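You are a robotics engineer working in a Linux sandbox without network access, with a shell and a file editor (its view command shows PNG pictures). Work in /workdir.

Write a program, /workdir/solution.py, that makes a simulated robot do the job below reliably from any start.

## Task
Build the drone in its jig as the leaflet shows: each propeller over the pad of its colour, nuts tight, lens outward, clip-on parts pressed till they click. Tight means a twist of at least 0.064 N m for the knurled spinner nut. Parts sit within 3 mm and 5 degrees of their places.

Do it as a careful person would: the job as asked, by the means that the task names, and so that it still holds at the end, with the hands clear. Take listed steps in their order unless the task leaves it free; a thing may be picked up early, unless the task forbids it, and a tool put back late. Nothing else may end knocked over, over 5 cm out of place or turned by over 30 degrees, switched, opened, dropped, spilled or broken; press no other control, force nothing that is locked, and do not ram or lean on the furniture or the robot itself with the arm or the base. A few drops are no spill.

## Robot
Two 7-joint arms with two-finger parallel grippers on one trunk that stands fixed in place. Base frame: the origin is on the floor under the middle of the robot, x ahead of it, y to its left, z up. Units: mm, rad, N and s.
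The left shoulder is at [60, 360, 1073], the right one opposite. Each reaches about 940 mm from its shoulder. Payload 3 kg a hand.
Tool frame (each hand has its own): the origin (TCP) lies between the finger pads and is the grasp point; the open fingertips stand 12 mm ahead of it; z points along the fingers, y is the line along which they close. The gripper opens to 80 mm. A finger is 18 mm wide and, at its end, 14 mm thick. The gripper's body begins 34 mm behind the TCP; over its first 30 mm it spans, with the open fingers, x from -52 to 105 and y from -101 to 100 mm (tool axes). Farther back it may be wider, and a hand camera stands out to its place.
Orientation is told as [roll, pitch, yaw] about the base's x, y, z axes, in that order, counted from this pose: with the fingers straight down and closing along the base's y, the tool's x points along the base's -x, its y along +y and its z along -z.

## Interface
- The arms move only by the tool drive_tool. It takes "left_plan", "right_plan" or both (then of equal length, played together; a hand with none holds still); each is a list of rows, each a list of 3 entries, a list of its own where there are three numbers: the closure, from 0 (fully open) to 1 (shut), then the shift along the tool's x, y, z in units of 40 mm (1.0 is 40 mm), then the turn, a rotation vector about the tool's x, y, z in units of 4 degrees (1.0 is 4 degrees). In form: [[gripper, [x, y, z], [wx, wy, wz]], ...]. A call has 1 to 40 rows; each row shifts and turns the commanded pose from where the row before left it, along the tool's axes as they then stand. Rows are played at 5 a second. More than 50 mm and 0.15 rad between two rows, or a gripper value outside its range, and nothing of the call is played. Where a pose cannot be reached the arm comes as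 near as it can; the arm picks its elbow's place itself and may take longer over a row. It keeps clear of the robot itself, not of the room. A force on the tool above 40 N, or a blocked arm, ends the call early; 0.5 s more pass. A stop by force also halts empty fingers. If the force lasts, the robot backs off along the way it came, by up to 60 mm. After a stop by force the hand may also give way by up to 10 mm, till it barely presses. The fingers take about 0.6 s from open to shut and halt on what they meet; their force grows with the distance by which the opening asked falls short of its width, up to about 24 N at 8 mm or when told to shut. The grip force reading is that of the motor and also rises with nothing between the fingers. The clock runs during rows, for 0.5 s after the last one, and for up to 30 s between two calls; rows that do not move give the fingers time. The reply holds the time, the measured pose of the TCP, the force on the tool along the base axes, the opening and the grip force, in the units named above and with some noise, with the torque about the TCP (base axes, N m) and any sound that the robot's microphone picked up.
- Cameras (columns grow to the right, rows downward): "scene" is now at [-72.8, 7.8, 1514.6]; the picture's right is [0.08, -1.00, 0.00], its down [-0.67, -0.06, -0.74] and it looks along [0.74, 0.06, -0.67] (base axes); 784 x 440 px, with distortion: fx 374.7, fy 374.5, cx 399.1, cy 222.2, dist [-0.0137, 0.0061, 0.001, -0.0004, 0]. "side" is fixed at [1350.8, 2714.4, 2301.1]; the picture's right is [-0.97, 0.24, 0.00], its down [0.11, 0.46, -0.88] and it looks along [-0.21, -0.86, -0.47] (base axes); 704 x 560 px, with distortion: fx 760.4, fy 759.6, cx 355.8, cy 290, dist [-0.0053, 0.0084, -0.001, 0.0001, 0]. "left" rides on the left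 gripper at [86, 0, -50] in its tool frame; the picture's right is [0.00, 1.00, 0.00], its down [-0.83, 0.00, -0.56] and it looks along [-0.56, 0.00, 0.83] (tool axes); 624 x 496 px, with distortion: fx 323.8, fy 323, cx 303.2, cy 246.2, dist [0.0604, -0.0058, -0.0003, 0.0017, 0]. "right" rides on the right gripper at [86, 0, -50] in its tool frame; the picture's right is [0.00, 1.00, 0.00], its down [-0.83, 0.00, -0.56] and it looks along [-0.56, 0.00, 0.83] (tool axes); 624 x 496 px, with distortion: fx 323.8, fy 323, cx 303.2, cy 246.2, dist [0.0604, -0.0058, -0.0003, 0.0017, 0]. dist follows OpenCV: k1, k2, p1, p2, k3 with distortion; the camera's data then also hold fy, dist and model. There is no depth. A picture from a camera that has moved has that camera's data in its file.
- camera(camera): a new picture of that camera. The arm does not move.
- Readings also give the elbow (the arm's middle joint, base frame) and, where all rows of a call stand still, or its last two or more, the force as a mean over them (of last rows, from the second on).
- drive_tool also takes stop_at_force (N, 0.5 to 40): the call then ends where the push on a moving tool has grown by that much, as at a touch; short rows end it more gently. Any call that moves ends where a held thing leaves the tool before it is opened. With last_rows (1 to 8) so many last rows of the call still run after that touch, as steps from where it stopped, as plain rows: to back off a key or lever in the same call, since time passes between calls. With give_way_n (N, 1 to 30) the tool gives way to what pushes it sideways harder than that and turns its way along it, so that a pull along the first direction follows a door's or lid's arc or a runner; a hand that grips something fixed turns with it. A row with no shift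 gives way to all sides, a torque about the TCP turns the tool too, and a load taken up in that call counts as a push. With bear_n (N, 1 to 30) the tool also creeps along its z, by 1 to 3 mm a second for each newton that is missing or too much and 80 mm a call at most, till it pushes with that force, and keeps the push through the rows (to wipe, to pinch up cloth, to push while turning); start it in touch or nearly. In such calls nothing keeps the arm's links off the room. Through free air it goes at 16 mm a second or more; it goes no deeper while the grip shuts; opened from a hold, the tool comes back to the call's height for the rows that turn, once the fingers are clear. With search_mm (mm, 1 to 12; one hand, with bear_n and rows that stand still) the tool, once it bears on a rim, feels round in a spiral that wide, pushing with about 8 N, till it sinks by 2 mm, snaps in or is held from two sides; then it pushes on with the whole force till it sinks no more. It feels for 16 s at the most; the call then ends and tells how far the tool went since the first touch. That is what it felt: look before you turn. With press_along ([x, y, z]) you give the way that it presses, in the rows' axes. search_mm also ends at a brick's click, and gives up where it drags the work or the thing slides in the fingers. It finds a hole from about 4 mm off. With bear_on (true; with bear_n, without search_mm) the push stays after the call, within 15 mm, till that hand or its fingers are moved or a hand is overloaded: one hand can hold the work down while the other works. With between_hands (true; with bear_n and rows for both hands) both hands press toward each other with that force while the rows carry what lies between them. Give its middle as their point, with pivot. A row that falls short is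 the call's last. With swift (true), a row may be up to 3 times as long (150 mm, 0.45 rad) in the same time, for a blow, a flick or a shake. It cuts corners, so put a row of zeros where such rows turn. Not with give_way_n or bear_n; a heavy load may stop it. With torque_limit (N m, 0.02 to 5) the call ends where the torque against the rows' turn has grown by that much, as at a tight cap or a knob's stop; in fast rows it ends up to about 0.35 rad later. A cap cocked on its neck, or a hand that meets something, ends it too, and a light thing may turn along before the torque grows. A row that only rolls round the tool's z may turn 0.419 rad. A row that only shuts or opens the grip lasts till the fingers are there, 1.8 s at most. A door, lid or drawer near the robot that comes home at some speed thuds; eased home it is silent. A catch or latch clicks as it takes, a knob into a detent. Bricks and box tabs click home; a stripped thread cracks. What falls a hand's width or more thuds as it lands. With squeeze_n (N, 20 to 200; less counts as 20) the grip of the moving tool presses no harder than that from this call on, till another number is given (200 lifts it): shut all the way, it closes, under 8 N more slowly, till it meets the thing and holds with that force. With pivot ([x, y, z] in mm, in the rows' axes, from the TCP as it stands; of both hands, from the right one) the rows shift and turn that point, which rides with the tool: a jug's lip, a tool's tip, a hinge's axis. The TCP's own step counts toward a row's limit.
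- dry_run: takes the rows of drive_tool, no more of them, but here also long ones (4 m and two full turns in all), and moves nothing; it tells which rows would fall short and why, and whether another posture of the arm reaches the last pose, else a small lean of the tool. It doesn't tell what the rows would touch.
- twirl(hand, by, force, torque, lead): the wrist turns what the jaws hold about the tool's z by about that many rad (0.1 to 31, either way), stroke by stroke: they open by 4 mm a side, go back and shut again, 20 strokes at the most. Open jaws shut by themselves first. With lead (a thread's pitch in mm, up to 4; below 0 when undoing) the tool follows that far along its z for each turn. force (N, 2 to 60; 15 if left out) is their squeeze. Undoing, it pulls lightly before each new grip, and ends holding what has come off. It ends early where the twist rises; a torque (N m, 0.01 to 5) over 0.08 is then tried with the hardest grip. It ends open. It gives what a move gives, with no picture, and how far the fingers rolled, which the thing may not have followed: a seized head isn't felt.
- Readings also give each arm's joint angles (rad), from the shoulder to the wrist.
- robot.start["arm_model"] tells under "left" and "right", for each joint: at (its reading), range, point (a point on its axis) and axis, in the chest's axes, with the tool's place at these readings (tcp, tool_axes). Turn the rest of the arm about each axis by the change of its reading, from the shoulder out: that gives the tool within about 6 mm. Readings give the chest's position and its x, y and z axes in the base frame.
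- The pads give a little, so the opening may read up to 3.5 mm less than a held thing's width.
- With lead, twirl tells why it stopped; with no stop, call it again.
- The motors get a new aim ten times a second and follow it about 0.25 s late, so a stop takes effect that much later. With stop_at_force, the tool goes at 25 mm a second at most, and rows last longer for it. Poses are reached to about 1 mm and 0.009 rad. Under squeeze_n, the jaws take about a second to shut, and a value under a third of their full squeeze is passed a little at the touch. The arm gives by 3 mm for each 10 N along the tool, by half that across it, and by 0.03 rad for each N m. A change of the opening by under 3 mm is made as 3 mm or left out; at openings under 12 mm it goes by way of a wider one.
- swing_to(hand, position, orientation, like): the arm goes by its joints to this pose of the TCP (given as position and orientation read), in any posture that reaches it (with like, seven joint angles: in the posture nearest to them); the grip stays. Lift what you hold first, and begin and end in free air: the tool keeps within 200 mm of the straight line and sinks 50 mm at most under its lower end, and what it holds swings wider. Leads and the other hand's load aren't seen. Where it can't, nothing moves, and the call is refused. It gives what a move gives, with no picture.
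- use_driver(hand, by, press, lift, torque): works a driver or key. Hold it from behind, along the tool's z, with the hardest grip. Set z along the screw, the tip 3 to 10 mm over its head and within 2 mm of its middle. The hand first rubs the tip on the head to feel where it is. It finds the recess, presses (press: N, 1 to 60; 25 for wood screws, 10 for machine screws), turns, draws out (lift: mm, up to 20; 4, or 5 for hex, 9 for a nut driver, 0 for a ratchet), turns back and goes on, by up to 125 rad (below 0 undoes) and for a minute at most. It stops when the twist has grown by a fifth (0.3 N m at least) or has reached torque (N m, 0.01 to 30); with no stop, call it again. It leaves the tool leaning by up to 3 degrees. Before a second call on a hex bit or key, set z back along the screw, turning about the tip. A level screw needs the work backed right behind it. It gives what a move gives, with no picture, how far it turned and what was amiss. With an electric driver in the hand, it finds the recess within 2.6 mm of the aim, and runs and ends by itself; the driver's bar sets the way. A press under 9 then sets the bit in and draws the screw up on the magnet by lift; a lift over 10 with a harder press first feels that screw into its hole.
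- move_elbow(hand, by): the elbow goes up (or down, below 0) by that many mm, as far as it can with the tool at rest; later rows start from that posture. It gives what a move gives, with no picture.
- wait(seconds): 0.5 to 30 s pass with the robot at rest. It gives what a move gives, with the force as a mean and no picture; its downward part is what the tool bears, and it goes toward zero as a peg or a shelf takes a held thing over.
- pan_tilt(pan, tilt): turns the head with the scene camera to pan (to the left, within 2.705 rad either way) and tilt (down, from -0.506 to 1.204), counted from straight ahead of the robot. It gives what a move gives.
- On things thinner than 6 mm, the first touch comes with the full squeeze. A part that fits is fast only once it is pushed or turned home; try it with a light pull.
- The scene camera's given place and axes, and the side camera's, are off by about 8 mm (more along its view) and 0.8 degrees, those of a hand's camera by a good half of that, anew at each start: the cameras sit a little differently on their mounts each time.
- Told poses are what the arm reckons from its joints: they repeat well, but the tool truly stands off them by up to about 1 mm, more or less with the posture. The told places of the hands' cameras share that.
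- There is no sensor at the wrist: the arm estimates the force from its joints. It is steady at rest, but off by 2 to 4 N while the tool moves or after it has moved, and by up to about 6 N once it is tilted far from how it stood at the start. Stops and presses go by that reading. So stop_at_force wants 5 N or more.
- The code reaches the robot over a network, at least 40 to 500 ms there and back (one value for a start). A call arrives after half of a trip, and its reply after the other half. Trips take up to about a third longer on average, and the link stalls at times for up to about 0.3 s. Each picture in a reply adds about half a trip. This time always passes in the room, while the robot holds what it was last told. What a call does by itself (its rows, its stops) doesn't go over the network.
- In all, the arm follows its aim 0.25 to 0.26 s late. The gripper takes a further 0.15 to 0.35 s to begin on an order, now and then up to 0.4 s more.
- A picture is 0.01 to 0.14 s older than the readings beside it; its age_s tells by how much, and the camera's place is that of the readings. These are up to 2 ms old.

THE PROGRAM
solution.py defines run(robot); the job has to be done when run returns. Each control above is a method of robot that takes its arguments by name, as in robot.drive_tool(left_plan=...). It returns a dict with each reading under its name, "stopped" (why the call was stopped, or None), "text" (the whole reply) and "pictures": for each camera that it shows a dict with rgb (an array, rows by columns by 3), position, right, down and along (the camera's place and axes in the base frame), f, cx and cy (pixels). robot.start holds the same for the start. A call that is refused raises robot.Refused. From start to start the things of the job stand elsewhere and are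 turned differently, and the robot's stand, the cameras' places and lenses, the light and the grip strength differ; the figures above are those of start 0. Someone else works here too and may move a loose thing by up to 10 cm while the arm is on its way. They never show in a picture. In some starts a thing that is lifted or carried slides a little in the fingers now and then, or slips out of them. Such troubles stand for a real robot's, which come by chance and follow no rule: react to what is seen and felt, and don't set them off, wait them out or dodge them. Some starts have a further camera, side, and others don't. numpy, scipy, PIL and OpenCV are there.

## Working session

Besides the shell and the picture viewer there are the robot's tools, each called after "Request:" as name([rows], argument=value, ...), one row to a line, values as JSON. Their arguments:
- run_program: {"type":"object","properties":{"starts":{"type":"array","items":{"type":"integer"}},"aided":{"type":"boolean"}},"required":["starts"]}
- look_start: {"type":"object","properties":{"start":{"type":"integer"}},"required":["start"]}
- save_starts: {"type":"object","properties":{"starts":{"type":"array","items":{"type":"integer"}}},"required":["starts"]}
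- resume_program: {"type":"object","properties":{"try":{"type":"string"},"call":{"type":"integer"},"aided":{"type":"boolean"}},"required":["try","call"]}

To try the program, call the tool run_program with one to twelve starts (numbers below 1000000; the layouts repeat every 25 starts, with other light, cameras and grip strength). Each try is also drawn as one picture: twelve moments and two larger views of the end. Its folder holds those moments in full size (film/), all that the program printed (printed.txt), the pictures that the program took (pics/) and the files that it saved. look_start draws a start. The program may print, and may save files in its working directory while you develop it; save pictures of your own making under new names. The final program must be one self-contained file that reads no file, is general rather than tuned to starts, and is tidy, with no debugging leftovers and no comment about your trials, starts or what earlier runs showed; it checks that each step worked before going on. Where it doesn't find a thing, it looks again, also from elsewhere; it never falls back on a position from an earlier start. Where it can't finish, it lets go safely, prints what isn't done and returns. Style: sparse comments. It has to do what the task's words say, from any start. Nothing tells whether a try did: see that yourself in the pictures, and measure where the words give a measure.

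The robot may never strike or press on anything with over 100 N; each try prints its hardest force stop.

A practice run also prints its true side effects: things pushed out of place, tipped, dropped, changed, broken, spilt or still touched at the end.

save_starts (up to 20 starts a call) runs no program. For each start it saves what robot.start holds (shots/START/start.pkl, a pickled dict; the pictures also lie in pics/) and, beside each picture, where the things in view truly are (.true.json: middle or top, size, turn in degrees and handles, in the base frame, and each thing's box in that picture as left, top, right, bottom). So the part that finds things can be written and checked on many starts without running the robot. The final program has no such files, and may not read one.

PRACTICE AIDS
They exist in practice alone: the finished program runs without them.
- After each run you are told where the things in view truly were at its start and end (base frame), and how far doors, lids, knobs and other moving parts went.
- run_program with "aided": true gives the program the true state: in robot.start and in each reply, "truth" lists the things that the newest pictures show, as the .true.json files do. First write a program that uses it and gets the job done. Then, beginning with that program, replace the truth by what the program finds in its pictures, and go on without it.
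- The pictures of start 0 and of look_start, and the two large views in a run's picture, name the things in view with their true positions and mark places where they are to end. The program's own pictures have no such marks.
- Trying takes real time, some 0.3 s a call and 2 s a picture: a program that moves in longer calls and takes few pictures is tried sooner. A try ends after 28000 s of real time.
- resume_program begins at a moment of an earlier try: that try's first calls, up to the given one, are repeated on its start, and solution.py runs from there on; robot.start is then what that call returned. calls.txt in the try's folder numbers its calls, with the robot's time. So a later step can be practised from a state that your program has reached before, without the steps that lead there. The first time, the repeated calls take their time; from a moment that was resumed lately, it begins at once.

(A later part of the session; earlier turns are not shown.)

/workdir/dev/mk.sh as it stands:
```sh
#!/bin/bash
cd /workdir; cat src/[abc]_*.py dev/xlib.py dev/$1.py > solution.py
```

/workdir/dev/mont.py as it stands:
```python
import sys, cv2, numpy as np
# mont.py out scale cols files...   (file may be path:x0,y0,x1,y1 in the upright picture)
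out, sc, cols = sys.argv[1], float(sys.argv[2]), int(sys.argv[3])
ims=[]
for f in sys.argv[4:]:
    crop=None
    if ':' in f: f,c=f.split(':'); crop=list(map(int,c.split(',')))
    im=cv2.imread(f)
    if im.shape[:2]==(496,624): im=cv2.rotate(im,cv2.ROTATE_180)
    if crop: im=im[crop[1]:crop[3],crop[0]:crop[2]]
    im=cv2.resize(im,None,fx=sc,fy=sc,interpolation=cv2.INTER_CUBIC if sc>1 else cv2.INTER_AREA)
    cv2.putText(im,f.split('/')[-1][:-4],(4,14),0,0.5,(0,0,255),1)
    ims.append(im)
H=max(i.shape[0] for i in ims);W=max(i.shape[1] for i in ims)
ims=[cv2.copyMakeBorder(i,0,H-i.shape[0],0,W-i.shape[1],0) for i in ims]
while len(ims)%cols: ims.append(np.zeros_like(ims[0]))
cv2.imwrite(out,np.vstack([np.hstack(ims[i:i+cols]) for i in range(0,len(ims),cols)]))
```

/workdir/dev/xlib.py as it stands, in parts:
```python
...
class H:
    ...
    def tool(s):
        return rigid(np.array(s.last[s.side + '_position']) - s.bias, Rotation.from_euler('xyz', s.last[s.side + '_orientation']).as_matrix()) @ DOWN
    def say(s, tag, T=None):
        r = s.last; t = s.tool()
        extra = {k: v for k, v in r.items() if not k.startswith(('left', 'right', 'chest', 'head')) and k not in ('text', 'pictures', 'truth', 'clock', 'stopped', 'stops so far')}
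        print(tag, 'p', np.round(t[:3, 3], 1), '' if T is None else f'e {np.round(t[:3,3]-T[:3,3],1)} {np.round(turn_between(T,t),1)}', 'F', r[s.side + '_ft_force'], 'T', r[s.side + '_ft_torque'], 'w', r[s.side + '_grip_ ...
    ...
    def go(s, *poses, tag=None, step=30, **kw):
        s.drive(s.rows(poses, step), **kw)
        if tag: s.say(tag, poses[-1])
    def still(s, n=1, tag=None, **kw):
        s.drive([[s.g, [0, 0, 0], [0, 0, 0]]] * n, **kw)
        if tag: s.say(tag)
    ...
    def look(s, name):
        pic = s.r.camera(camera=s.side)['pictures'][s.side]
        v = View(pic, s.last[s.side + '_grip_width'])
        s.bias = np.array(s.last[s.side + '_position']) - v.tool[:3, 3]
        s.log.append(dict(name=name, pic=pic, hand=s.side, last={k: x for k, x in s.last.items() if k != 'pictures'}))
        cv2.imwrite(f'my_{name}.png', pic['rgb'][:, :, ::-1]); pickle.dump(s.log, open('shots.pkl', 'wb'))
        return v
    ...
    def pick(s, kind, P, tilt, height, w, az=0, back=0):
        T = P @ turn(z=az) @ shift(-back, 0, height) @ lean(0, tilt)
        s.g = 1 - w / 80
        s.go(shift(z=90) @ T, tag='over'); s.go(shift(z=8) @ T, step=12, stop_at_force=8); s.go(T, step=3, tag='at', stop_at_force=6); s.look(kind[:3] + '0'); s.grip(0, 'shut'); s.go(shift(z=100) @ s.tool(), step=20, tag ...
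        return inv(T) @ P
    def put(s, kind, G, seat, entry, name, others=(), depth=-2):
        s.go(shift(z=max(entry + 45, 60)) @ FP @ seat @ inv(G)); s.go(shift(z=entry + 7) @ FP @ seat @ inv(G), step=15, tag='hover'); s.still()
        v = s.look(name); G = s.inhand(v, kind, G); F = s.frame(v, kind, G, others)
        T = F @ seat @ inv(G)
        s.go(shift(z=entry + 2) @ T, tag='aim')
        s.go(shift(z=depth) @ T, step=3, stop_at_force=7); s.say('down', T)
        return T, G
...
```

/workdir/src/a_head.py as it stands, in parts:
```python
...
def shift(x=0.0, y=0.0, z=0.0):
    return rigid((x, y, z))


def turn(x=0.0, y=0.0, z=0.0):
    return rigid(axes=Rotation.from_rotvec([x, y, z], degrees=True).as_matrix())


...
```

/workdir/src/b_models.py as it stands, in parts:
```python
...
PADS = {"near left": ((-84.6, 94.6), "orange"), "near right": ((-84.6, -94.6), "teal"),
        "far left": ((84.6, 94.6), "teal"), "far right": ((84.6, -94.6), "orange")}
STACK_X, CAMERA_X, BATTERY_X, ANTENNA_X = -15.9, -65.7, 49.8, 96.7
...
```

Request:
resume_program(try="009_start0", call=215)

```text
start 0: the program ran to its end; ended at 386 s after 94 calls; force stops 0; side effects: none; picture: runs/010_start0/film.png
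truly, at the start (base frame, mm): motor middle [672.0, -139.0, 757.0], turned -83.0 degrees; propeller middle [626.0, 395.0, 760.0], turned -98.0 degrees; motor middle [680.0, -204.0, 757.0], turned -83.0 degrees; propeller middle [696.0, 386.0, 760.0], turned -98.0 degrees; motor middle [737.0, -132.0, 757.0], turned -83.0 degrees; propeller middle [765.0, 376.0, 760.0], turned -98.0 degrees; motor middle [745.0, -196.0, 757.0], turned -83.0 degrees; propeller middle [834.0, 367.0, 760.0], turned -98.0 degrees; power board middle [811.0, -123.0, 752.0], turned -83.0 degrees; flight board middle [820.0, -197.0, 752.0], turned -83.0 degrees; knurled spinner nut middle [613.0, 294.0, 758.0], turned -98.0 degrees; knurled spinner nut middle [682.0, 285.0, 758.0], turned -98.0 degrees; knurled spinner nut middle [751.0, 275.0, 758.0], turned -98.0 degrees; knurled spinner nut middle [821.0, 266.0, 758.0], turned -98.0 degrees; nose camera middle [689.0, -273.0, 758.0], turned -83.0 degrees; canopy middle [896.0, -116.0, 767.0], turned -83.0 degrees
truly, at the end (base frame, mm): motor middle [684.0, -32.0, 791.0], turned -74.0 degrees; propeller middle [854.0, -32.0, 805.0], turned 154.0 degrees; motor middle [684.0, 158.0, 791.0], turned -61.0 degrees; propeller middle [854.0, 158.0, 805.0], turned 166.0 degrees; motor middle [854.0, 158.0, 791.0], turned -65.0 degrees; propeller middle [684.0, -32.0, 805.0], turned -90.0 degrees; motor middle [854.0, -32.0, 791.0], turned -78.0 degrees; propeller middle [684.0, 158.0, 805.0], turned -131.0 degrees; knurled spinner nut middle [613.0, 294.0, 758.0], turned -98.0 degrees; knurled spinner nut middle [682.0, 285.0, 758.0], turned -98.0 degrees; knurled spinner nut middle [751.0, 276.0, 758.0], turned -98.0 degrees; knurled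 spinner nut middle [821.0, 266.0, 758.0], turned -98.0 degrees; nose camera middle [699.0, 63.0, 793.0], turned -90.0 degrees; canopy middle [754.0, 63.0, 802.0], turned -90.0 degrees; flight battery middle [820.0, 63.0, 796.0], turned -90.0 degrees; position puck middle [768.0, -265.0, 754.0], turned -83.0 degrees
1.761  
shut p [765.4 376.  770.1]  F [-1.6, -1.0, 1.2] T [-0.09, -0.12, -0.02] w 13.3 23.7 q7 -1.761  
up p [765.5 375.9 869.7] e [ 0.1 -0.1 -0.4] [0. 0. 0.] F [-2.2, -0.1, -0.9] T [-0.09, -0.1, 0.01] w 13.3 24.1 q7 -1.752  
hover p [685.1 -32.3 840. ] e [ 0.1 -0.2  0.3] [-0.2  0.  -0.3] F [0.0, 0.5, 1.7] T [-0.13, 0.16, 0.18] w 13.3 23.6 q7 -1.007  
  inhand [-0.21  0.39  1.65  0.39  1.05  0.53] 0.75
  frame [-0.22 -1.7   1.16] [ 0.04 -0.03 -0.06] 0.86
aim p [684.9 -32.9 833.8] e [ 0.2  0.5 -0.3] [ 0.2 -0.   0. ] F [-1.6, 0.2, -0.6] T [-0.07, -0.15, 0.09] w 13.3 24.2 q7 -1.025  
down p [684.7 -33.2 815.3] e [-0.   0.2  0.2] [ 0.2 -0.   0. ] F [-1.3, -1.1, 1.2] T [0.04, -0.14, 0.1] w 13.3 24.1 q7 -1.023  
  press p [684.7 -33.2 815.2] e [-0.   0.2  0.1] [ 0.1 -0.1  0. ] F [-1.9, -0.8, 3.0] T [0.01, -0.17, 0.1] w 13.3 23.9 q7 -1.023  
  press p [684.9 -33.4 815.1] e [ 0.2  0.  -0. ] [-0.2 -0.3 -0. ] F [-1.0, -0.3, 5.6] T [-0.02, -0.2, 0.08] w 13.3 23.5 q7 -1.021  
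open p [684.8 -33.8 815. ]  F [-1.5, -1.0, 0.8] T [0.02, -0.12, 0.04] w 32.2 0.1 q7 -1.021  
  frame [ 0.01 -2.33  1.57] [ 0.01 -0.01  0.1 ] 0.73
over p [834.9 365.2 862.1] e [ 0.9 -1.4  1.1] [ 0.1 -0.3  0.2] F [-0.9, -0.8, -0.3] T [0.08, -0.14, 0.04] w 54.2 0.1 q7 -2.349  
at p [834.1 367.  771.8] e [0.1 0.4 0.8] [-0.1  0.2  0. ] F [-0.9, -0.5, 1.2] T [-0.07, -0.12, 0.09] w 54.2 0.1 q7 -2.316  
shut p [833.4 366.7 770.1]  F [-1.0, -0.4, 0.8] T [-0.17, -0.13, 0.14] w 13.1 23.9 q7 -2.316  
up p [833.5 366.9 869.6] e [ 0.1  0.2 -0.5] [ 0.2 -0.3  0.1] F [-1.9, -1.3, 0.6] T [-0.01, -0.07, -0.01] w 13.1 24.5 q7 -2.354  
hover p [685.3 156.4 840.3] e [-0.  -0.6  0.1] [-0.1  0.2 -0.3] F [-0.1, 0.5, 1.5] T [-0.17, 0.03, -0.01] w 13.1 23.6 q7 -1.838  
  inhand [-0.08  0.16  0.9   0.11 -0.07 -0.4 ] 0.22
  frame [-0.28 -0.83  1.52] [-0.06  0.03  0.11] 0.75
aim p [685.  155.7 836.3] e [ 0.  -0.6  0.5] [ 0.3 -0.3  0.3] F [-0.1, 0.7, 1.7] T [-0.28, -0.02, -0.02] w 13.1 24.2 q7 -1.84  
down p [684.8 156.3 817. ] e [-0.2  0.   0.2] [-0.1 -0.3 -0.1] F [-1.0, -0.8, 2.0] T [0.02, 0.0, 0.09] w 13.0 23.9 q7 -1.822  
  press p [684.8 156.4 816.6] e [-0.2  0.1 -0.2] [-0.1 -0.3 -0.1] F [-1.2, -0.7, 4.5] T [0.03, 0.04, 0.12] w 13.1 24.1 q7 -1.822  
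  press p [684.9 156.3 816.6] e [-0.1  0.  -0.2] [-0.1 -0.3 -0.1] F [-4.3, 0.9, 12.1] T [0.1, 0.16, 0.12] w 13.1 24.0 q7 -1.822  
open p [685.1 157.2 813.3]  F [-0.6, -0.4, 0.8] T [-0.09, -0.01, 0.05] w 54.0 0.2 q7 -1.815  
  frame [-1.08 -0.35  1.46] [-0.07  0.05  0.02] 0.69
```

```bash
cd /workdir && sed "s/stopped in row.*/STOP/" runs/010_start0/printed.txt | cut -c1-170 | head -82; cd runs/010_start0; python3 ../../dev/mont.py ../../v/m.png 0.8 4 my_p1.png my_q1.png my_r1.png my_t1.png my_p2.png my_q2.png my_r2.png my_t2.png my_p3.png my_q3.png my_r3.png my_t3.png; tail -3 calls.txt
```

```text
flip p [599.9 250.3 930.2] e [-0.1  0.3  0.2] [ 0.1 -0.   0.2] F [-0.4, -0.2, 0.0] T [-0.05, -0.1, -0.1] w 80.0 0.2 q7 -2.976  
over p [ 737.9 -131.3  857.8] e [0.9 0.3 0.6] [-0.1 -0.  -0.4] F [0.3, -0.3, -0.3] T [-0.13, 0.0, -0.11] w 43.9 0.0 q7 -2.974  
at p [ 737.8 -131.3  766.3] e [ 0.8  0.3 -0.9] [ 0.1 -0.   0.2] F [-0.1, -1.0, 0.0] T [0.14, -0.04, 0.07] w 43.9 0.1 q7 -2.972  
shut p [ 737.3 -132.1  766.5]  F [0.2, -1.1, -0.7] T [0.05, 0.01, 0.0] w 27.3 24.0 q7 -2.972  
up p [ 736.8 -132.1  865.6] e [-0.5  0.  -0.9] [-0.  -0.1  0. ] F [-0.3, -2.0, -2.2] T [0.11, -0.08, 0.13] w 27.3 23.8 q7 -2.965  
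hover p [854.5 157.7 843.2] e [-0.1  1.  -1.2] [ 0.2 -0.  -0.1] F [-0.1, -1.0, 0.4] T [0.0, 0.0, 0.01] w 27.3 24.2 q7 -3.058  
  inhand [-0.01 -0.14  2.1  -0.03  0.34 -0.05] 0.7
  frame [ 0.14 -0.94  1.26] [-0.01  0.03 -0.04] 0.67
aim p [855.3 155.3 839.5] e [ 0.6 -0.6  1. ] [-0.1  0.3 -0.2] F [0.5, -0.3, -0.5] T [-0.02, -0.02, 0.1] w 27.3 24.0 q7 -3.056  
down p [854.9 155.5 800.4] e [ 0.2 -0.4 -0.1] [-0.2  0.3  0.3] F [0.1, -1.2, 3.2] T [0.14, 0.09, 0.14] w 27.3 24.3 q7 -3.061  
  press p [854.9 155.5 800.4] e [ 0.2 -0.4 -0.1] [-0.2  0.2  0.3] F [-1.3, -0.8, 5.7] T [0.16, 0.13, 0.15] w 27.3 24.3 q7 -3.06  
  press p [855.  155.5 800.4] e [ 0.3 -0.4 -0.1] [-0.1  0.3  0.3] F [-1.6, -0.9, 7.0] T [0.19, 0.15, 0.17] w 27.3 23.9 q7 -3.06  
open p [854.9 155.8 800.3]  F [-0.2, -1.2, 2.2] T [0.12, 0.13, 0.17] w 44.3 0.0 q7 -3.06  
  frame [ 0.1  -0.71  1.57] [-0.02  0.02 -0.27] 0.68
over p [624.4 393.9 862.4] e [-1.6 -1.1  1.4] [ 0.2 -0.2 -0.2] F [-2.1, -0.9, 1.0] T [0.05, -0.18, -0.1] w 32.2 0.1 q7 -1.274  
at p [626.9 394.5 771.5] e [ 0.9 -0.5  0.5] [-0.1  0.2  0.4] F [-2.9, 0.6, 2.9] T [-0.31, -0.12, 0.02] w 32.2 0.1 q7 -1.22  
shut p [626.3 394.5 770.7]  F [-3.2, 0.6, 1.9] T [-0.19, -0.14, -0.03] w 13.3 24.0 q7 -1.22  
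up p [625.4 395.2 870.8] e [-0.9  0.7  0.1] [ 0.1 -0.1  0. ] F [-2.1, 0.4, 0.0] T [-0.09, -0.2, -0.22] w 13.3 24.0 q7 -1.286  
hover p [853.4 -33.1 839.9] e [-0.8 -0.7 -0.3] [ 0.2 -0.   0. ] F [1.7, -1.6, 2.1] T [0.11, 0.29, 0.2] w 13.3 24.3 q7 -2.862  
  inhand [ 0.05  0.29  0.62  0.   -0.47  0.25] 0.83
  frame [ 0.43 -1.66  1.93] [-0.    0.01 -0.02] 0.81
aim p [854.9 -34.1 836.4] e [-0.   0.1 -0.1] [-0.1  0.4 -0.1] F [-0.2, -2.2, 0.9] T [0.04, -0.01, 0.17] w 13.3 24.3 q7 -2.883  
down p [855.8 -34.5 824.1] e [ 0.9 -0.3  6.6] [0.1 0.  0. ] F [0.7, -0.4, 0.6] T [-0.03, 0.09, 0.0] w 13.3 24.3 q7 -2.892 STOP
  press p [855.  -34.5 822.7] e [ 0.1 -0.3  5.2] [0.1 0.  0. ] F [1.6, -0.7, 1.1] T [-0.06, 0.03, 0.02] w 13.3 23.8 q7 -2.889  
  press p [855.1 -34.8 821.8] e [ 0.2 -0.6  4.3] [0.1 0.1 0. ] F [1.7, -0.7, 1.3] T [-0.14, -0.01, 0.02] w 13.3 24.6 q7 -2.889  
open p [854.9 -34.4 821.7]  F [1.6, -0.7, 1.3] T [-0.15, -0.01, 0.03] w 32.2 0.1 q7 -2.889  
  frame [ 0.44 -1.34  1.11] [-0.02  0.   -0.08] 0.78
over p [696.3 387.3 861.6] e [0.7 1.7 0.6] [-0.1 -0.2  0.2] F [-0.6, -0.7, 1.8] T [0.01, -0.05, 0.06] w 32.2 0.0 q7 -1.56  
at p [696.  385.7 771.5] e [0.4 0.1 0.5] [ 0.1 -0.1 -0.2] F [-1.3, 0.3, 1.6] T [-0.14, -0.08, 0.02] w 32.2 0.1 q7 -1.517  
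shut p [696.  385.4 771.4]  F [-1.2, 0.4, 1.6] T [-0.19, -0.11, -0.01] w 13.3 24.0 q7 -1.524  
up p [695.2 385.3 871.2] e [-0.8 -0.1 -0.2] [0.1 0.1 0.1] F [-1.1, 0.7, -2.3] T [-0.07, -0.09, -0.05] w 13.3 24.2 q7 -1.545  
hover p [854.5 155.7 839.5] e [-0.1 -1.1 -0.7] [0.3 0.2 0.2] F [-0.6, -1.1, 0.2] T [-0.03, -0.04, 0.16] w 13.3 24.1 q7 -3.005  
  inhand [-0.09  0.65  0.47  0.12  0.29  0.56] 0.83
  frame [ 0.06 -1.34  0.98] [ 0.01  0.04 -0.01] 0.64
aim p [854.7 155.5 836.2] e [-0.5  0.2  0.6] [-0.1 -0.4  0. ] F [-0.7, -0.8, 0.6] T [0.05, -0.12, 0.07] w 13.3 24.2 q7 -3.019  
down p [855.5 155.5 817. ] e [0.3 0.2 0.4] [-0.   0.1  0.1] F [-1.3, 0.1, 5.9] T [-0.11, -0.01, 0.18] w 13.3 24.1 q7 -3.014  
  press p [855.6 155.5 816.9] e [0.4 0.2 0.3] [-0.   0.1  0.1] F [-0.2, 0.0, 5.1] T [-0.08, 0.01, 0.18] w 13.3 24.2 q7 -3.014  
  press p [856.2 155.5 817. ] e [1.  0.2 0.4] [-0.1  0.3  0.1] F [-1.2, 0.4, 9.1] T [-0.12, 0.05, 0.18] w 13.3 23.7 q7 -3.016  
open p [855.8 155.3 817.2]  F [-0.5, -0.2, 3.0] T [-0.06, 0.0, 0.17] w 32.2 0.0 q7 -3.014  
  frame [ 0.03 -1.34  1.51] [-0.04  0.06 -0.08] 0.76
over p [764.2 375.9 859.8] e [-0.8 -0.1 -0.7] [-0.1 -0.2 -0.5] F [-0.2, -1.1, 0.6] T [0.02, -0.15, 0.02] w 32.2 0.1 q7 -1.761  
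at p [765.2 375.9 770.3] e [ 0.2 -0.1 -0.2] [0.1 0.4 0.2] F [-1.7, -1.0, 1.2] T [-0.09, -0.13, -0.03] w 32.2 0.0 q7 -1.761  
shut p [765.4 376.  770.1]  F [-1.6, -1.0, 1.2] T [-0.09, -0.12, -0.02] w 13.3 23.7 q7 -1.761  
up p [765.5 375.9 869.7] e [ 0.1 -0.1 -0.4] [0. 0. 0.] F [-2.2, -0.1, -0.9] T [-0.09, -0.1, 0.01] w 13.3 24.1 q7 -1.752  
hover p [685.1 -32.3 840. ] e [ 0.1 -0.2  0.3] [-0.2  0.  -0.3] F [0.0, 0.5, 1.7] T [-0.13, 0.16, 0.18] w 13.3 23.6 q7 -1.007  
  inhand [-0.21  0.39  1.65  0.39  1.05  0.53] 0.75
  frame [-0.22 -1.7   1.16] [ 0.04 -0.03 -0.06] 0.86
aim p [684.9 -32.9 833.8] e [ 0.2  0.5 -0.3] [ 0.2 -0.   0. ] F [-1.6, 0.2, -0.6] T [-0.07, -0.15, 0.09] w 13.3 24.2 q7 -1.025  
down p [684.7 -33.2 815.3] e [-0.   0.2  0.2] [ 0.2 -0.   0. ] F [-1.3, -1.1, 1.2] T [0.04, -0.14, 0.1] w 13.3 24.1 q7 -1.023  
  press p [684.7 -33.2 815.2] e [-0.   0.2  0.1] [ 0.1 -0.1  0. ] F [-1.9, -0.8, 3.0] T [0.01, -0.17, 0.1] w 13.3 23.9 q7 -1.023  
  press p [684.9 -33.4 815.1] e [ 0.2  0.  -0. ] [-0.2 -0.3 -0. ] F [-1.0, -0.3, 5.6] T [-0.02, -0.2, 0.08] w 13.3 23.5 q7 -1.021  
open p [684.8 -33.8 815. ]  F [-1.5, -1.0, 0.8] T [0.02, -0.12, 0.04] w 32.2 0.1 q7 -1.021  
  frame [ 0.01 -2.33  1.57] [ 0.01 -0.01  0.1 ] 0.73
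over p [834.9 365.2 862.1] e [ 0.9 -1.4  1.1] [ 0.1 -0.3  0.2] F [-0.9, -0.8, -0.3] T [0.08, -0.14, 0.04] w 54.2 0.1 q7 -2.349  
at p [834.1 367.  771.8] e [0.1 0.4 0.8] [-0.1  0.2  0. ] F [-0.9, -0.5, 1.2] T [-0.07, -0.12, 0.09] w 54.2 0.1 q7 -2.316  
shut p [833.4 366.7 770.1]  F [-1.0, -0.4, 0.8] T [-0.17, -0.13, 0.14] w 13.1 23.9 q7 -2.316  
up p [833.5 366.9 869.6] e [ 0.1  0.2 -0.5] [ 0.2 -0.3  0.1] F [-1.9, -1.3, 0.6] T [-0.01, -0.07, -0.01] w 13.1 24.5 q7 -2.354  
hover p [685.3 156.4 840.3] e [-0.  -0.6  0.1] [-0.1  0.2 -0.3] F [-0.1, 0.5, 1.5] T [-0.17, 0.03, -0.01] w 13.1 23.6 q7 -1.838  
  inhand [-0.08  0.16  0.9   0.11 -0.07 -0.4 ] 0.22
  frame [-0.28 -0.83  1.52] [-0.06  0.03  0.11] 0.75
aim p [685.  155.7 836.3] e [ 0.  -0.6  0.5] [ 0.3 -0.3  0.3] F [-0.1, 0.7, 1.7] T [-0.28, -0.02, -0.02] w 13.1 24.2 q7 -1.84  
down p [684.8 156.3 817. ] e [-0.2  0.   0.2] [-0.1 -0.3 -0.1] F [-1.0, -0.8, 2.0] T [0.02, 0.0, 0.09] w 13.0 23.9 q7 -1.822  
  press p [684.8 156.4 816.6] e [-0.2  0.1 -0.2] [-0.1 -0.3 -0.1] F [-1.2, -0.7, 4.5] T [0.03, 0.04, 0.12] w 13.1 24.1 q7 -1.822  
  press p [684.9 156.3 816.6] e [-0.1  0.  -0.2] [-0.1 -0.3 -0.1] F [-4.3, 0.9, 12.1] T [0.1, 0.16, 0.12] w 13.1 24.0 q7 -1.822  
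open p [685.1 157.2 813.3]  F [-0.6, -0.4, 0.8] T [-0.09, -0.01, 0.05] w 54.0 0.2 q7 -1.815  
  frame [-1.08 -0.35  1.46] [-0.07  0.05  0.02] 0.69
307 384.9 s drive_tool
308 386.1 s drive_tool
309 386.2 s camera
```

View /workdir/v/m.png

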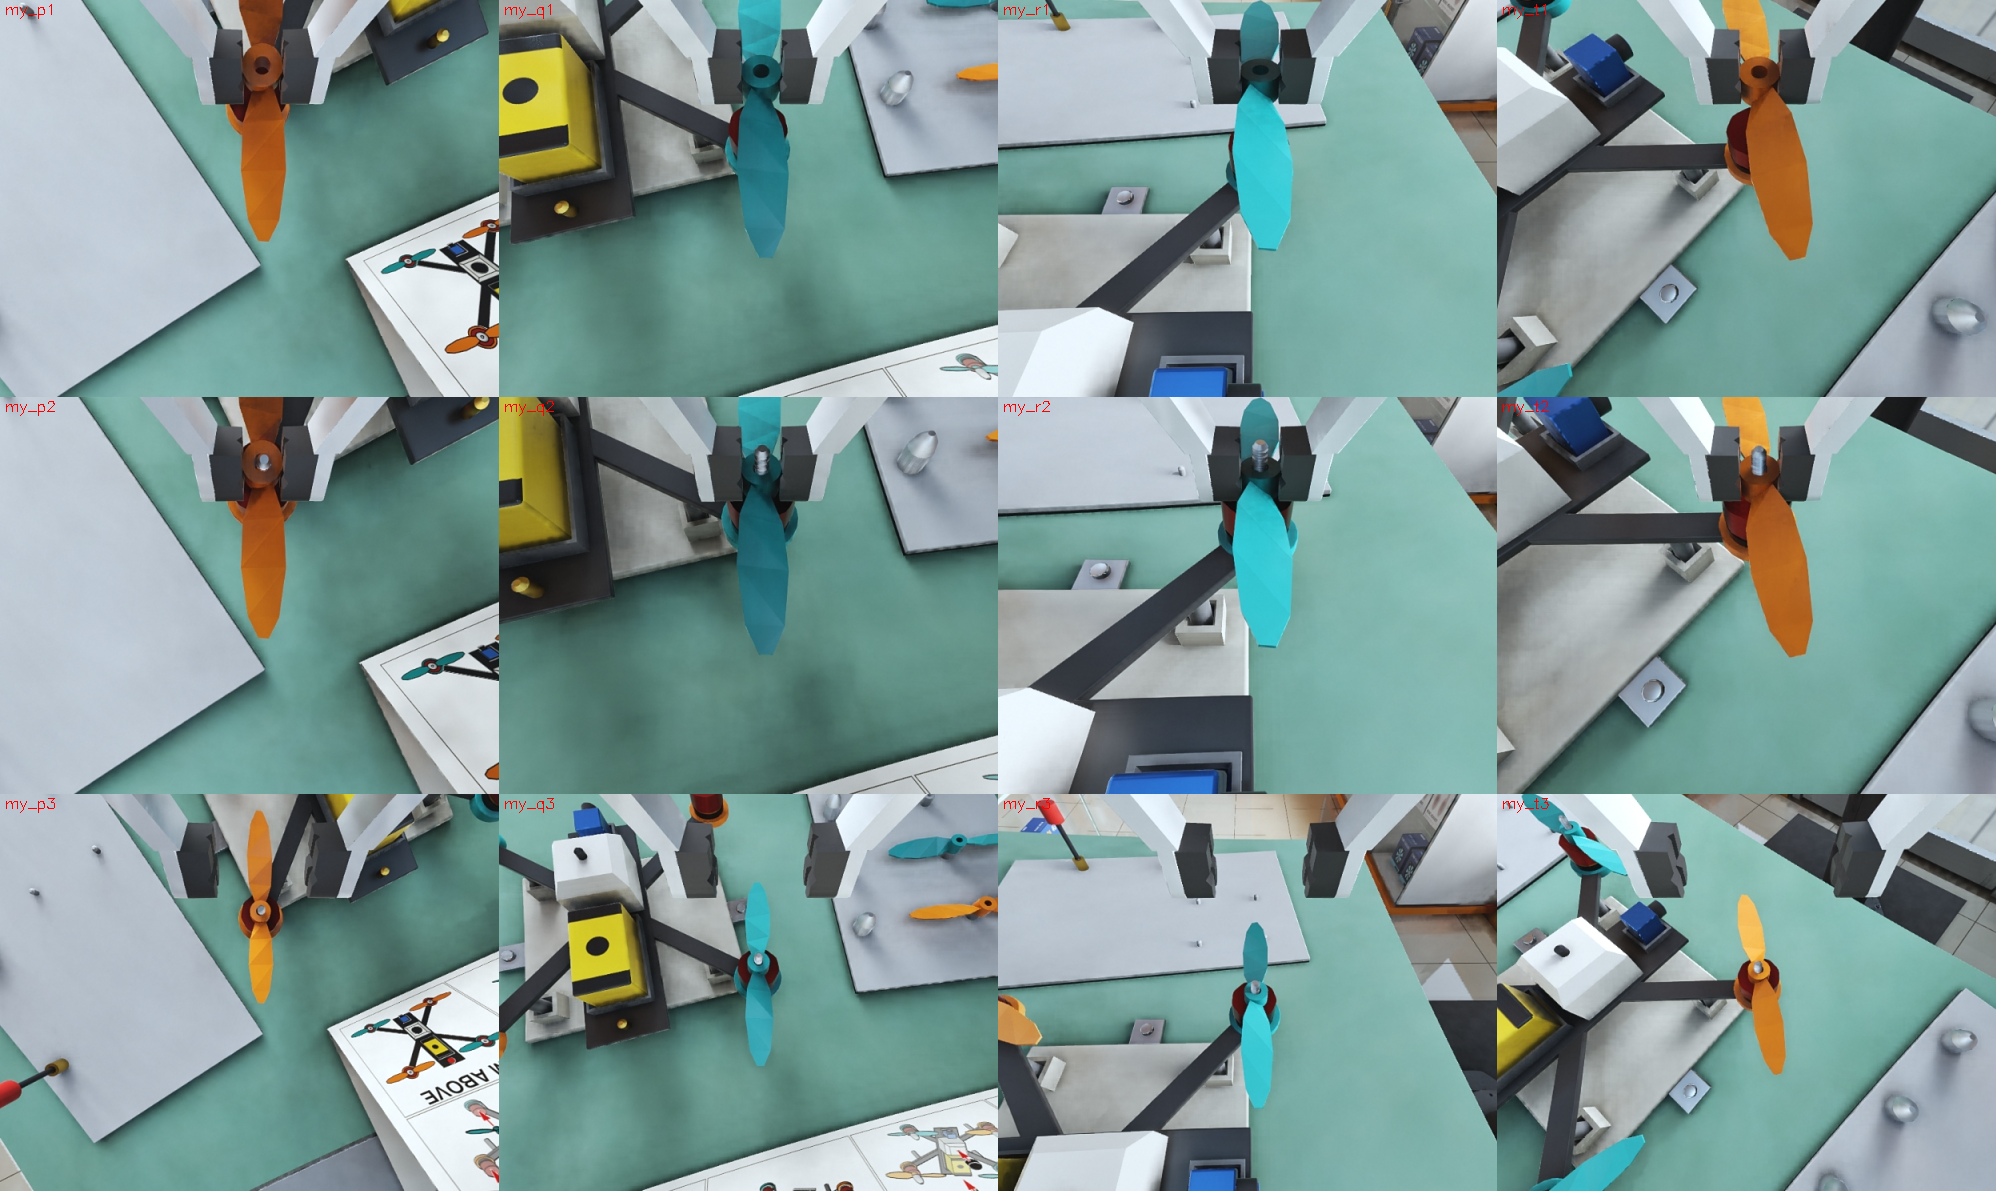

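```bash
cd /workdir
cat > dev/ex9.py <<'EOF'
def run(robot):
    log = []; L = H(robot, 'left', log); L.g = 1 - 54 / 80
    L.still(); L.look('s')
    done = [('nose camera', shift(CAMERA_X)), ('canopy', shift(STACK_X)), ('battery', shift(BATTERY_X))]
    pad = lambda n, z=0.2: shift(*PADS[n][0], z)
    done += [('motor', pad(n)) for n in PADS] + [('orange propeller', pad('near left', 19) @ turn(z=-41))]
    G = L.pick('nut', shift(612.8, 294, 748.2) @ turn(z=60), 0, 15, 32)
    T, G = L.put('nut', G, pad('near left', 28.5) @ turn(z=60), 8, 'n1', done, depth=0)
    L.look('n2')
    for i in range(12):
        t0 = L.last['clock']
        L.last = robot.twirl(hand='left', by=6.28, force=20, lead=0.8, torque=0.075)
        L.say('twirl', T); print(L.last['clock'] - t0); L.g = 1 - L.last['left_grip_width'] / 80
        L.look(f't{i}')
        if i == 0: print(L.last['text'])
        if 'twist' in L.last['text'].split('head pan')[-1] and i > 8: break
    L.go(shift(z=60) @ L.tool()); L.look('n3')
EOF
dev/mk.sh ex9
```

```text
(no output)
```

Request:
resume_program(try="010_start0", call=308)

```text
start 0: the program ran to its end; ended at 637 s after 37 calls; force stops 0; side effects: none; picture: runs/011_start0/film.png
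truly, at the start (base frame, mm): motor middle [672.0, -139.0, 757.0], turned -83.0 degrees; propeller middle [626.0, 395.0, 760.0], turned -98.0 degrees; motor middle [680.0, -204.0, 757.0], turned -83.0 degrees; propeller middle [696.0, 386.0, 760.0], turned -98.0 degrees; motor middle [737.0, -132.0, 757.0], turned -83.0 degrees; propeller middle [765.0, 376.0, 760.0], turned -98.0 degrees; motor middle [745.0, -196.0, 757.0], turned -83.0 degrees; propeller middle [834.0, 367.0, 760.0], turned -98.0 degrees; power board middle [811.0, -123.0, 752.0], turned -83.0 degrees; flight board middle [820.0, -197.0, 752.0], turned -83.0 degrees; knurled spinner nut middle [613.0, 294.0, 758.0], turned -98.0 degrees; knurled spinner nut middle [682.0, 285.0, 758.0], turned -98.0 degrees; knurled spinner nut middle [751.0, 275.0, 758.0], turned -98.0 degrees; knurled spinner nut middle [821.0, 266.0, 758.0], turned -98.0 degrees; nose camera middle [689.0, -273.0, 758.0], turned -83.0 degrees; canopy middle [896.0, -116.0, 767.0], turned -83.0 degrees
truly, at the end (base frame, mm): motor middle [686.0, -33.0, 791.0], turned -73.0 degrees; propeller middle [626.0, 395.0, 760.0], turned -98.0 degrees; motor middle [685.0, 157.0, 791.0], turned -55.0 degrees; propeller middle [696.0, 386.0, 760.0], turned -98.0 degrees; motor middle [737.0, -131.0, 757.0], turned -88.0 degrees; propeller middle [765.0, 376.0, 760.0], turned -98.0 degrees; motor middle [856.0, -33.0, 791.0], turned -78.0 degrees; propeller middle [834.0, 367.0, 760.0], turned -98.0 degrees; knurled spinner nut middle [685.0, 157.0, 821.0], turned -93.0 degrees; knurled spinner nut middle [682.0, 285.0, 758.0], turned -98.0 degrees; knurled spinner nut middle [751.0, 275.0, 758.0], turned -98.0 degrees; knurled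 spinner nut middle [821.0, 266.0, 758.0], turned -98.0 degrees; nose camera middle [700.0, 62.0, 793.0], turned -90.0 degrees; canopy middle [754.0, 62.0, 802.0], turned -90.0 degrees; flight battery middle [820.0, 63.0, 796.0], turned -90.0 degrees; position puck middle [768.0, -265.0, 754.0], turned -83.0 degrees
grasp_force: 0.0
left_joint angles: [0.079, 0.675, 0.255, 1.77, -0.243, 0.738, -1.651]
left_elbow: [316.8, 319.0, 1270.0]
right_position: [559.8, -419.0, 948.7]
right_orientation: [0.002, 0.003, 3.054]
right_ft_force: [-0.4, -0.7, -0.9]
right_mean force: [-0.56, -0.6, -0.88]
right_ft_torque: [-0.06, -0.07, -0.14]
right_grip_width: 49.9
right_grasp_force: 0.0
right_joint angles: [-0.88, 0.059, 0.763, 2.365, -0.065, 0.731, -3.126]
right_elbow: [154.1, -383.8, 1385.0]
chest position: [-0.1, 0.0, 1073.2]
chest axes: [[1.0, 0.0, 0.0], [0.0, 1.0, 0.0], [0.0, 0.0, 1.0]]
head pan, tilt: [0.086, 0.731]
fingers rolled: 6.283
strokes: 4
twirl p [685.3 156.7 829. ] e [-0.3 -0.1  2.3] [0.8 0.2 0.4] F [-1.5, -0.7, -0.1] T [-0.05, -0.1, 0.05] w 24.6 0.0 q7 -1.607  {'fingers rolled': 6.283, 'strokes': 4}
30.5
twirl p [684.4 156.5 828.6] e [-1.3 -0.3  1.9] [ 1.2 -0.1  0.4] F [-1.1, 0.0, 0.0] T [-0.07, 0.03, 0.04] w 24.6 0.0 q7 -1.592  {'fingers rolled': 6.283, 'strokes': 4}
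30.69999999999999
twirl p [684.9 156.8 829. ] e [-0.7 -0.   2.3] [ 1.6 -0.2  0.2] F [-1.1, -0.3, 0.1] T [-0.14, -0.09, 0.01] w 24.6 0.0 q7 -1.581  {'fingers rolled': 6.283, 'strokes': 4}
30.499999999999943
twirl p [684.5 156.2 828.4] e [-1.1 -0.6  1.7] [ 1.9 -0.1  0.3] F [-0.5, 0.1, 0.3] T [-0.15, -0.02, -0.03] w 24.6 0.0 q7 -1.574  {'fingers rolled': 6.283, 'strokes': 4}
30.5
twirl p [685.  156.7 827.3] e [-0.6 -0.1  0.6] [  1.7   0.6 -58.9] F [-0.8, -0.4, 0.1] T [-0.04, -0.05, 0.01] w 24.6 0.1 q7 -0.649 the twist at the wrist rose to the torque asked for {'fingers rolled': 5.742, 'strokes': 5}
37.5
twirl p [684.8 156.5 827.1] e [-0.8 -0.3  0.4] [  1.5   0.7 -56.4] F [-0.4, -0.8, 1.1] T [0.06, -0.04, -0.04] w 24.6 0.0 q7 -0.684 the twist at the wrist rose to the torque asked for {'fingers rolled': 0.035, 'strokes': 2}
11.5
twirl p [684.7 156.1 826.9] e [-0.9 -0.7  0.2] [  1.4   0.9 -55.1] F [0.1, -0.3, -0.1] T [0.0, -0.01, 0.1] w 24.6 0.0 q7 -0.7 the twist at the wrist rose to the torque asked for {'fingers rolled': 0.0, 'strokes': 2}
11.600000000000023
twirl p [684.6 156.4 827.1] e [-1.1 -0.4  0.4] [  1.1   1.  -52.7] F [-1.4, 0.2, 0.0] T [-0.01, -0.18, -0.05] w 24.6 0.1 q7 -0.733 the twist at the wrist rose to the torque asked for {'fingers rolled': 0.035, 'strokes': 2}
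11.5
twirl p [684.9 156.1 826.9] e [-0.7 -0.7  0.3] [  1.    1.2 -50.6] F [-0.9, -0.6, -0.2] T [-0.03, -0.05, 0.05] w 24.6 0.1 q7 -0.764 the twist at the wrist rose to the torque asked for {'fingers rolled': 0.035, 'strokes': 2}
11.0
```

```bash
cd /workdir && cat runs/011_start0/printed.txt | cut -c1-420 | head -82; cd runs/011_start0; python3 ../../dev/mont.py ../../v/m.png 1.6 4 my_{nut0,n1,n2,t0,t1,t2,t3,t4,t6,t8,t9,n3}.png:190,0,450,260; tail -3 calls.txt
```

```text
over p [613.6 293.8 853.6] e [ 0.8 -0.2  0.4] [-0.4  0.1 -0.2] F [-0.3, -0.5, 1.1] T [0.03, -0.05, 0.03] w 31.7 0.1 q7 -1.969  
at p [612.8 293.9 763.2] e [ 0.  -0.1  0. ] [ 0.2 -0.1 -0.1] F [-0.6, 0.1, 1.3] T [-0.21, 0.05, 0.08] w 31.7 0.0 q7 -1.983  
shut p [612.8 294.7 763.1]  F [-0.5, 0.1, 1.3] T [-0.22, 0.1, 0.07] w 14.6 24.4 q7 -1.983  
up p [612.  294.6 862.6] e [-0.8 -0.1 -0.5] [0. 0. 0.] F [-0.6, -0.3, -0.9] T [-0.11, 0.04, 0.0] w 14.6 24.4 q7 -1.974  
hover p [685.5 156.6 840.3] e [ 0.2 -0.5 -0.4] [-0.1  0.1 -0.3] F [-0.4, -0.5, 0.2] T [-0.12, 0.05, -0.01] w 14.6 24.2 q7 -1.761  
  inhand [ 0.14  0.34  0.14 -0.16 -0.02  0.01] 0.29
  frame [-0.58 -0.51  1.23] [-0.06 -0.   -0.35] 0.75
aim p [685.5 156.8 836. ] e [-0.1 -0.  -0.7] [ 0.3 -0.2 -0.1] F [-0.7, -0.7, 0.4] T [-0.07, -0.07, 0.08] w 14.6 24.1 q7 -1.772  
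down p [685.7 157.3 830. ] e [0.1 0.5 3.3] [ 0.3 -0.2  0.4] F [-0.6, -0.4, 1.4] T [-0.17, -0.03, 0.05] w 14.6 24.0 q7 -1.78 stopped in row 4 (left hand): the force on the tool changed by as much as was asked; the commanded pose now lies on the row's line, as far along as the tool got {'stopped in row 4 (left hand)': "the force on the tool changed by as much as was asked; the commanded pose now lies on the row's line,
twirl p [684.6 158.1 829.6] e [-1.1  1.3  2.9] [0.6 0.1 0.7] F [-0.8, 0.1, 0.8] T [-0.07, -0.15, 0.03] w 24.6 0.0 q7 -1.651  {'fingers rolled': 6.283, 'strokes': 4}
30.100000000000023
clock: 430.1
left_position: [684.9, 158.6, 827.9]
left_orientation: [-0.012, 0.0, -2.114]
left_ft_force: [-0.8, 0.1, 0.8]
left_mean force: [-0.61, -0.54, 0.72]
left_ft_torque: [-0.07, -0.15, 0.03]
left_grip_width: 24.6
left_grasp_force: 0.0
left_joint angles: [0.079, 0.675, 0.255, 1.77, -0.243, 0.738, -1.651]
left_elbow: [316.8, 319.0, 1270.0]
right_position: [559.8, -419.0, 948.7]
right_orientation: [0.002, 0.003, 3.054]
right_ft_force: [-0.4, -0.7, -0.9]
right_mean force: [-0.56, -0.6, -0.88]
right_ft_torque: [-0.06, -0.07, -0.14]
right_grip_width: 49.9
right_grasp_force: 0.0
right_joint angles: [-0.88, 0.059, 0.763, 2.365, -0.065, 0.731, -3.126]
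right_elbow: [154.1, -383.8, 1385.0]
chest position: [-0.1, 0.0, 1073.2]
chest axes: [[1.0, 0.0, 0.0], [0.0, 1.0, 0.0], [0.0, 0.0, 1.0]]
head pan, tilt: [0.086, 0.731]
fingers rolled: 6.283
strokes: 4
twirl p [685.3 156.7 829. ] e [-0.3 -0.1  2.3] [0.8 0.2 0.4] F [-1.5, -0.7, -0.1] T [-0.05, -0.1, 0.05] w 24.6 0.0 q7 -1.607  {'fingers rolled': 6.283, 'strokes': 4}
30.5
twirl p [684.4 156.5 828.6] e [-1.3 -0.3  1.9] [ 1.2 -0.1  0.4] F [-1.1, 0.0, 0.0] T [-0.07, 0.03, 0.04] w 24.6 0.0 q7 -1.592  {'fingers rolled': 6.283, 'strokes': 4}
30.69999999999999
twirl p [684.9 156.8 829. ] e [-0.7 -0.   2.3] [ 1.6 -0.2  0.2] F [-1.1, -0.3, 0.1] T [-0.14, -0.09, 0.01] w 24.6 0.0 q7 -1.581  {'fingers rolled': 6.283, 'strokes': 4}
30.499999999999943
twirl p [684.5 156.2 828.4] e [-1.1 -0.6  1.7] [ 1.9 -0.1  0.3] F [-0.5, 0.1, 0.3] T [-0.15, -0.02, -0.03] w 24.6 0.0 q7 -1.574  {'fingers rolled': 6.283, 'strokes': 4}
30.5
twirl p [685.  156.7 827.3] e [-0.6 -0.1  0.6] [  1.7   0.6 -58.9] F [-0.8, -0.4, 0.1] T [-0.04, -0.05, 0.01] w 24.6 0.1 q7 -0.649 the twist at the wrist rose to the torque asked for {'fingers rolled': 5.742, 'strokes': 5}
37.5
twirl p [684.8 156.5 827.1] e [-0.8 -0.3  0.4] [  1.5   0.7 -56.4] F [-0.4, -0.8, 1.1] T [0.06, -0.04, -0.04] w 24.6 0.0 q7 -0.684 the twist at the wrist rose to the torque asked for {'fingers rolled': 0.035, 'strokes': 2}
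11.5
twirl p [684.7 156.1 826.9] e [-0.9 -0.7  0.2] [  1.4   0.9 -55.1] F [0.1, -0.3, -0.1] T [0.0, -0.01, 0.1] w 24.6 0.0 q7 -0.7 the twist at the wrist rose to the torque asked for {'fingers rolled': 0.0, 'strokes': 2}
11.600000000000023
twirl p [684.6 156.4 827.1] e [-1.1 -0.4  0.4] [  1.1   1.  -52.7] F [-1.4, 0.2, 0.0] T [-0.01, -0.18, -0.05] w 24.6 0.1 q7 -0.733 the twist at the wrist rose to the torque asked for {'fingers rolled': 0.035, 'strokes': 2}
11.5
twirl p [684.9 156.1 826.9] e [-0.7 -0.7  0.3] [  1.    1.2 -50.6] F [-0.9, -0.6, -0.2] T [-0.03, -0.05, 0.05] w 24.6 0.1 q7 -0.764 the twist at the wrist rose to the torque asked for {'fingers rolled': 0.035, 'strokes': 2}
11.0
343 635.5 s camera
344 636.5 s drive_tool
345 636.6 s camera
```

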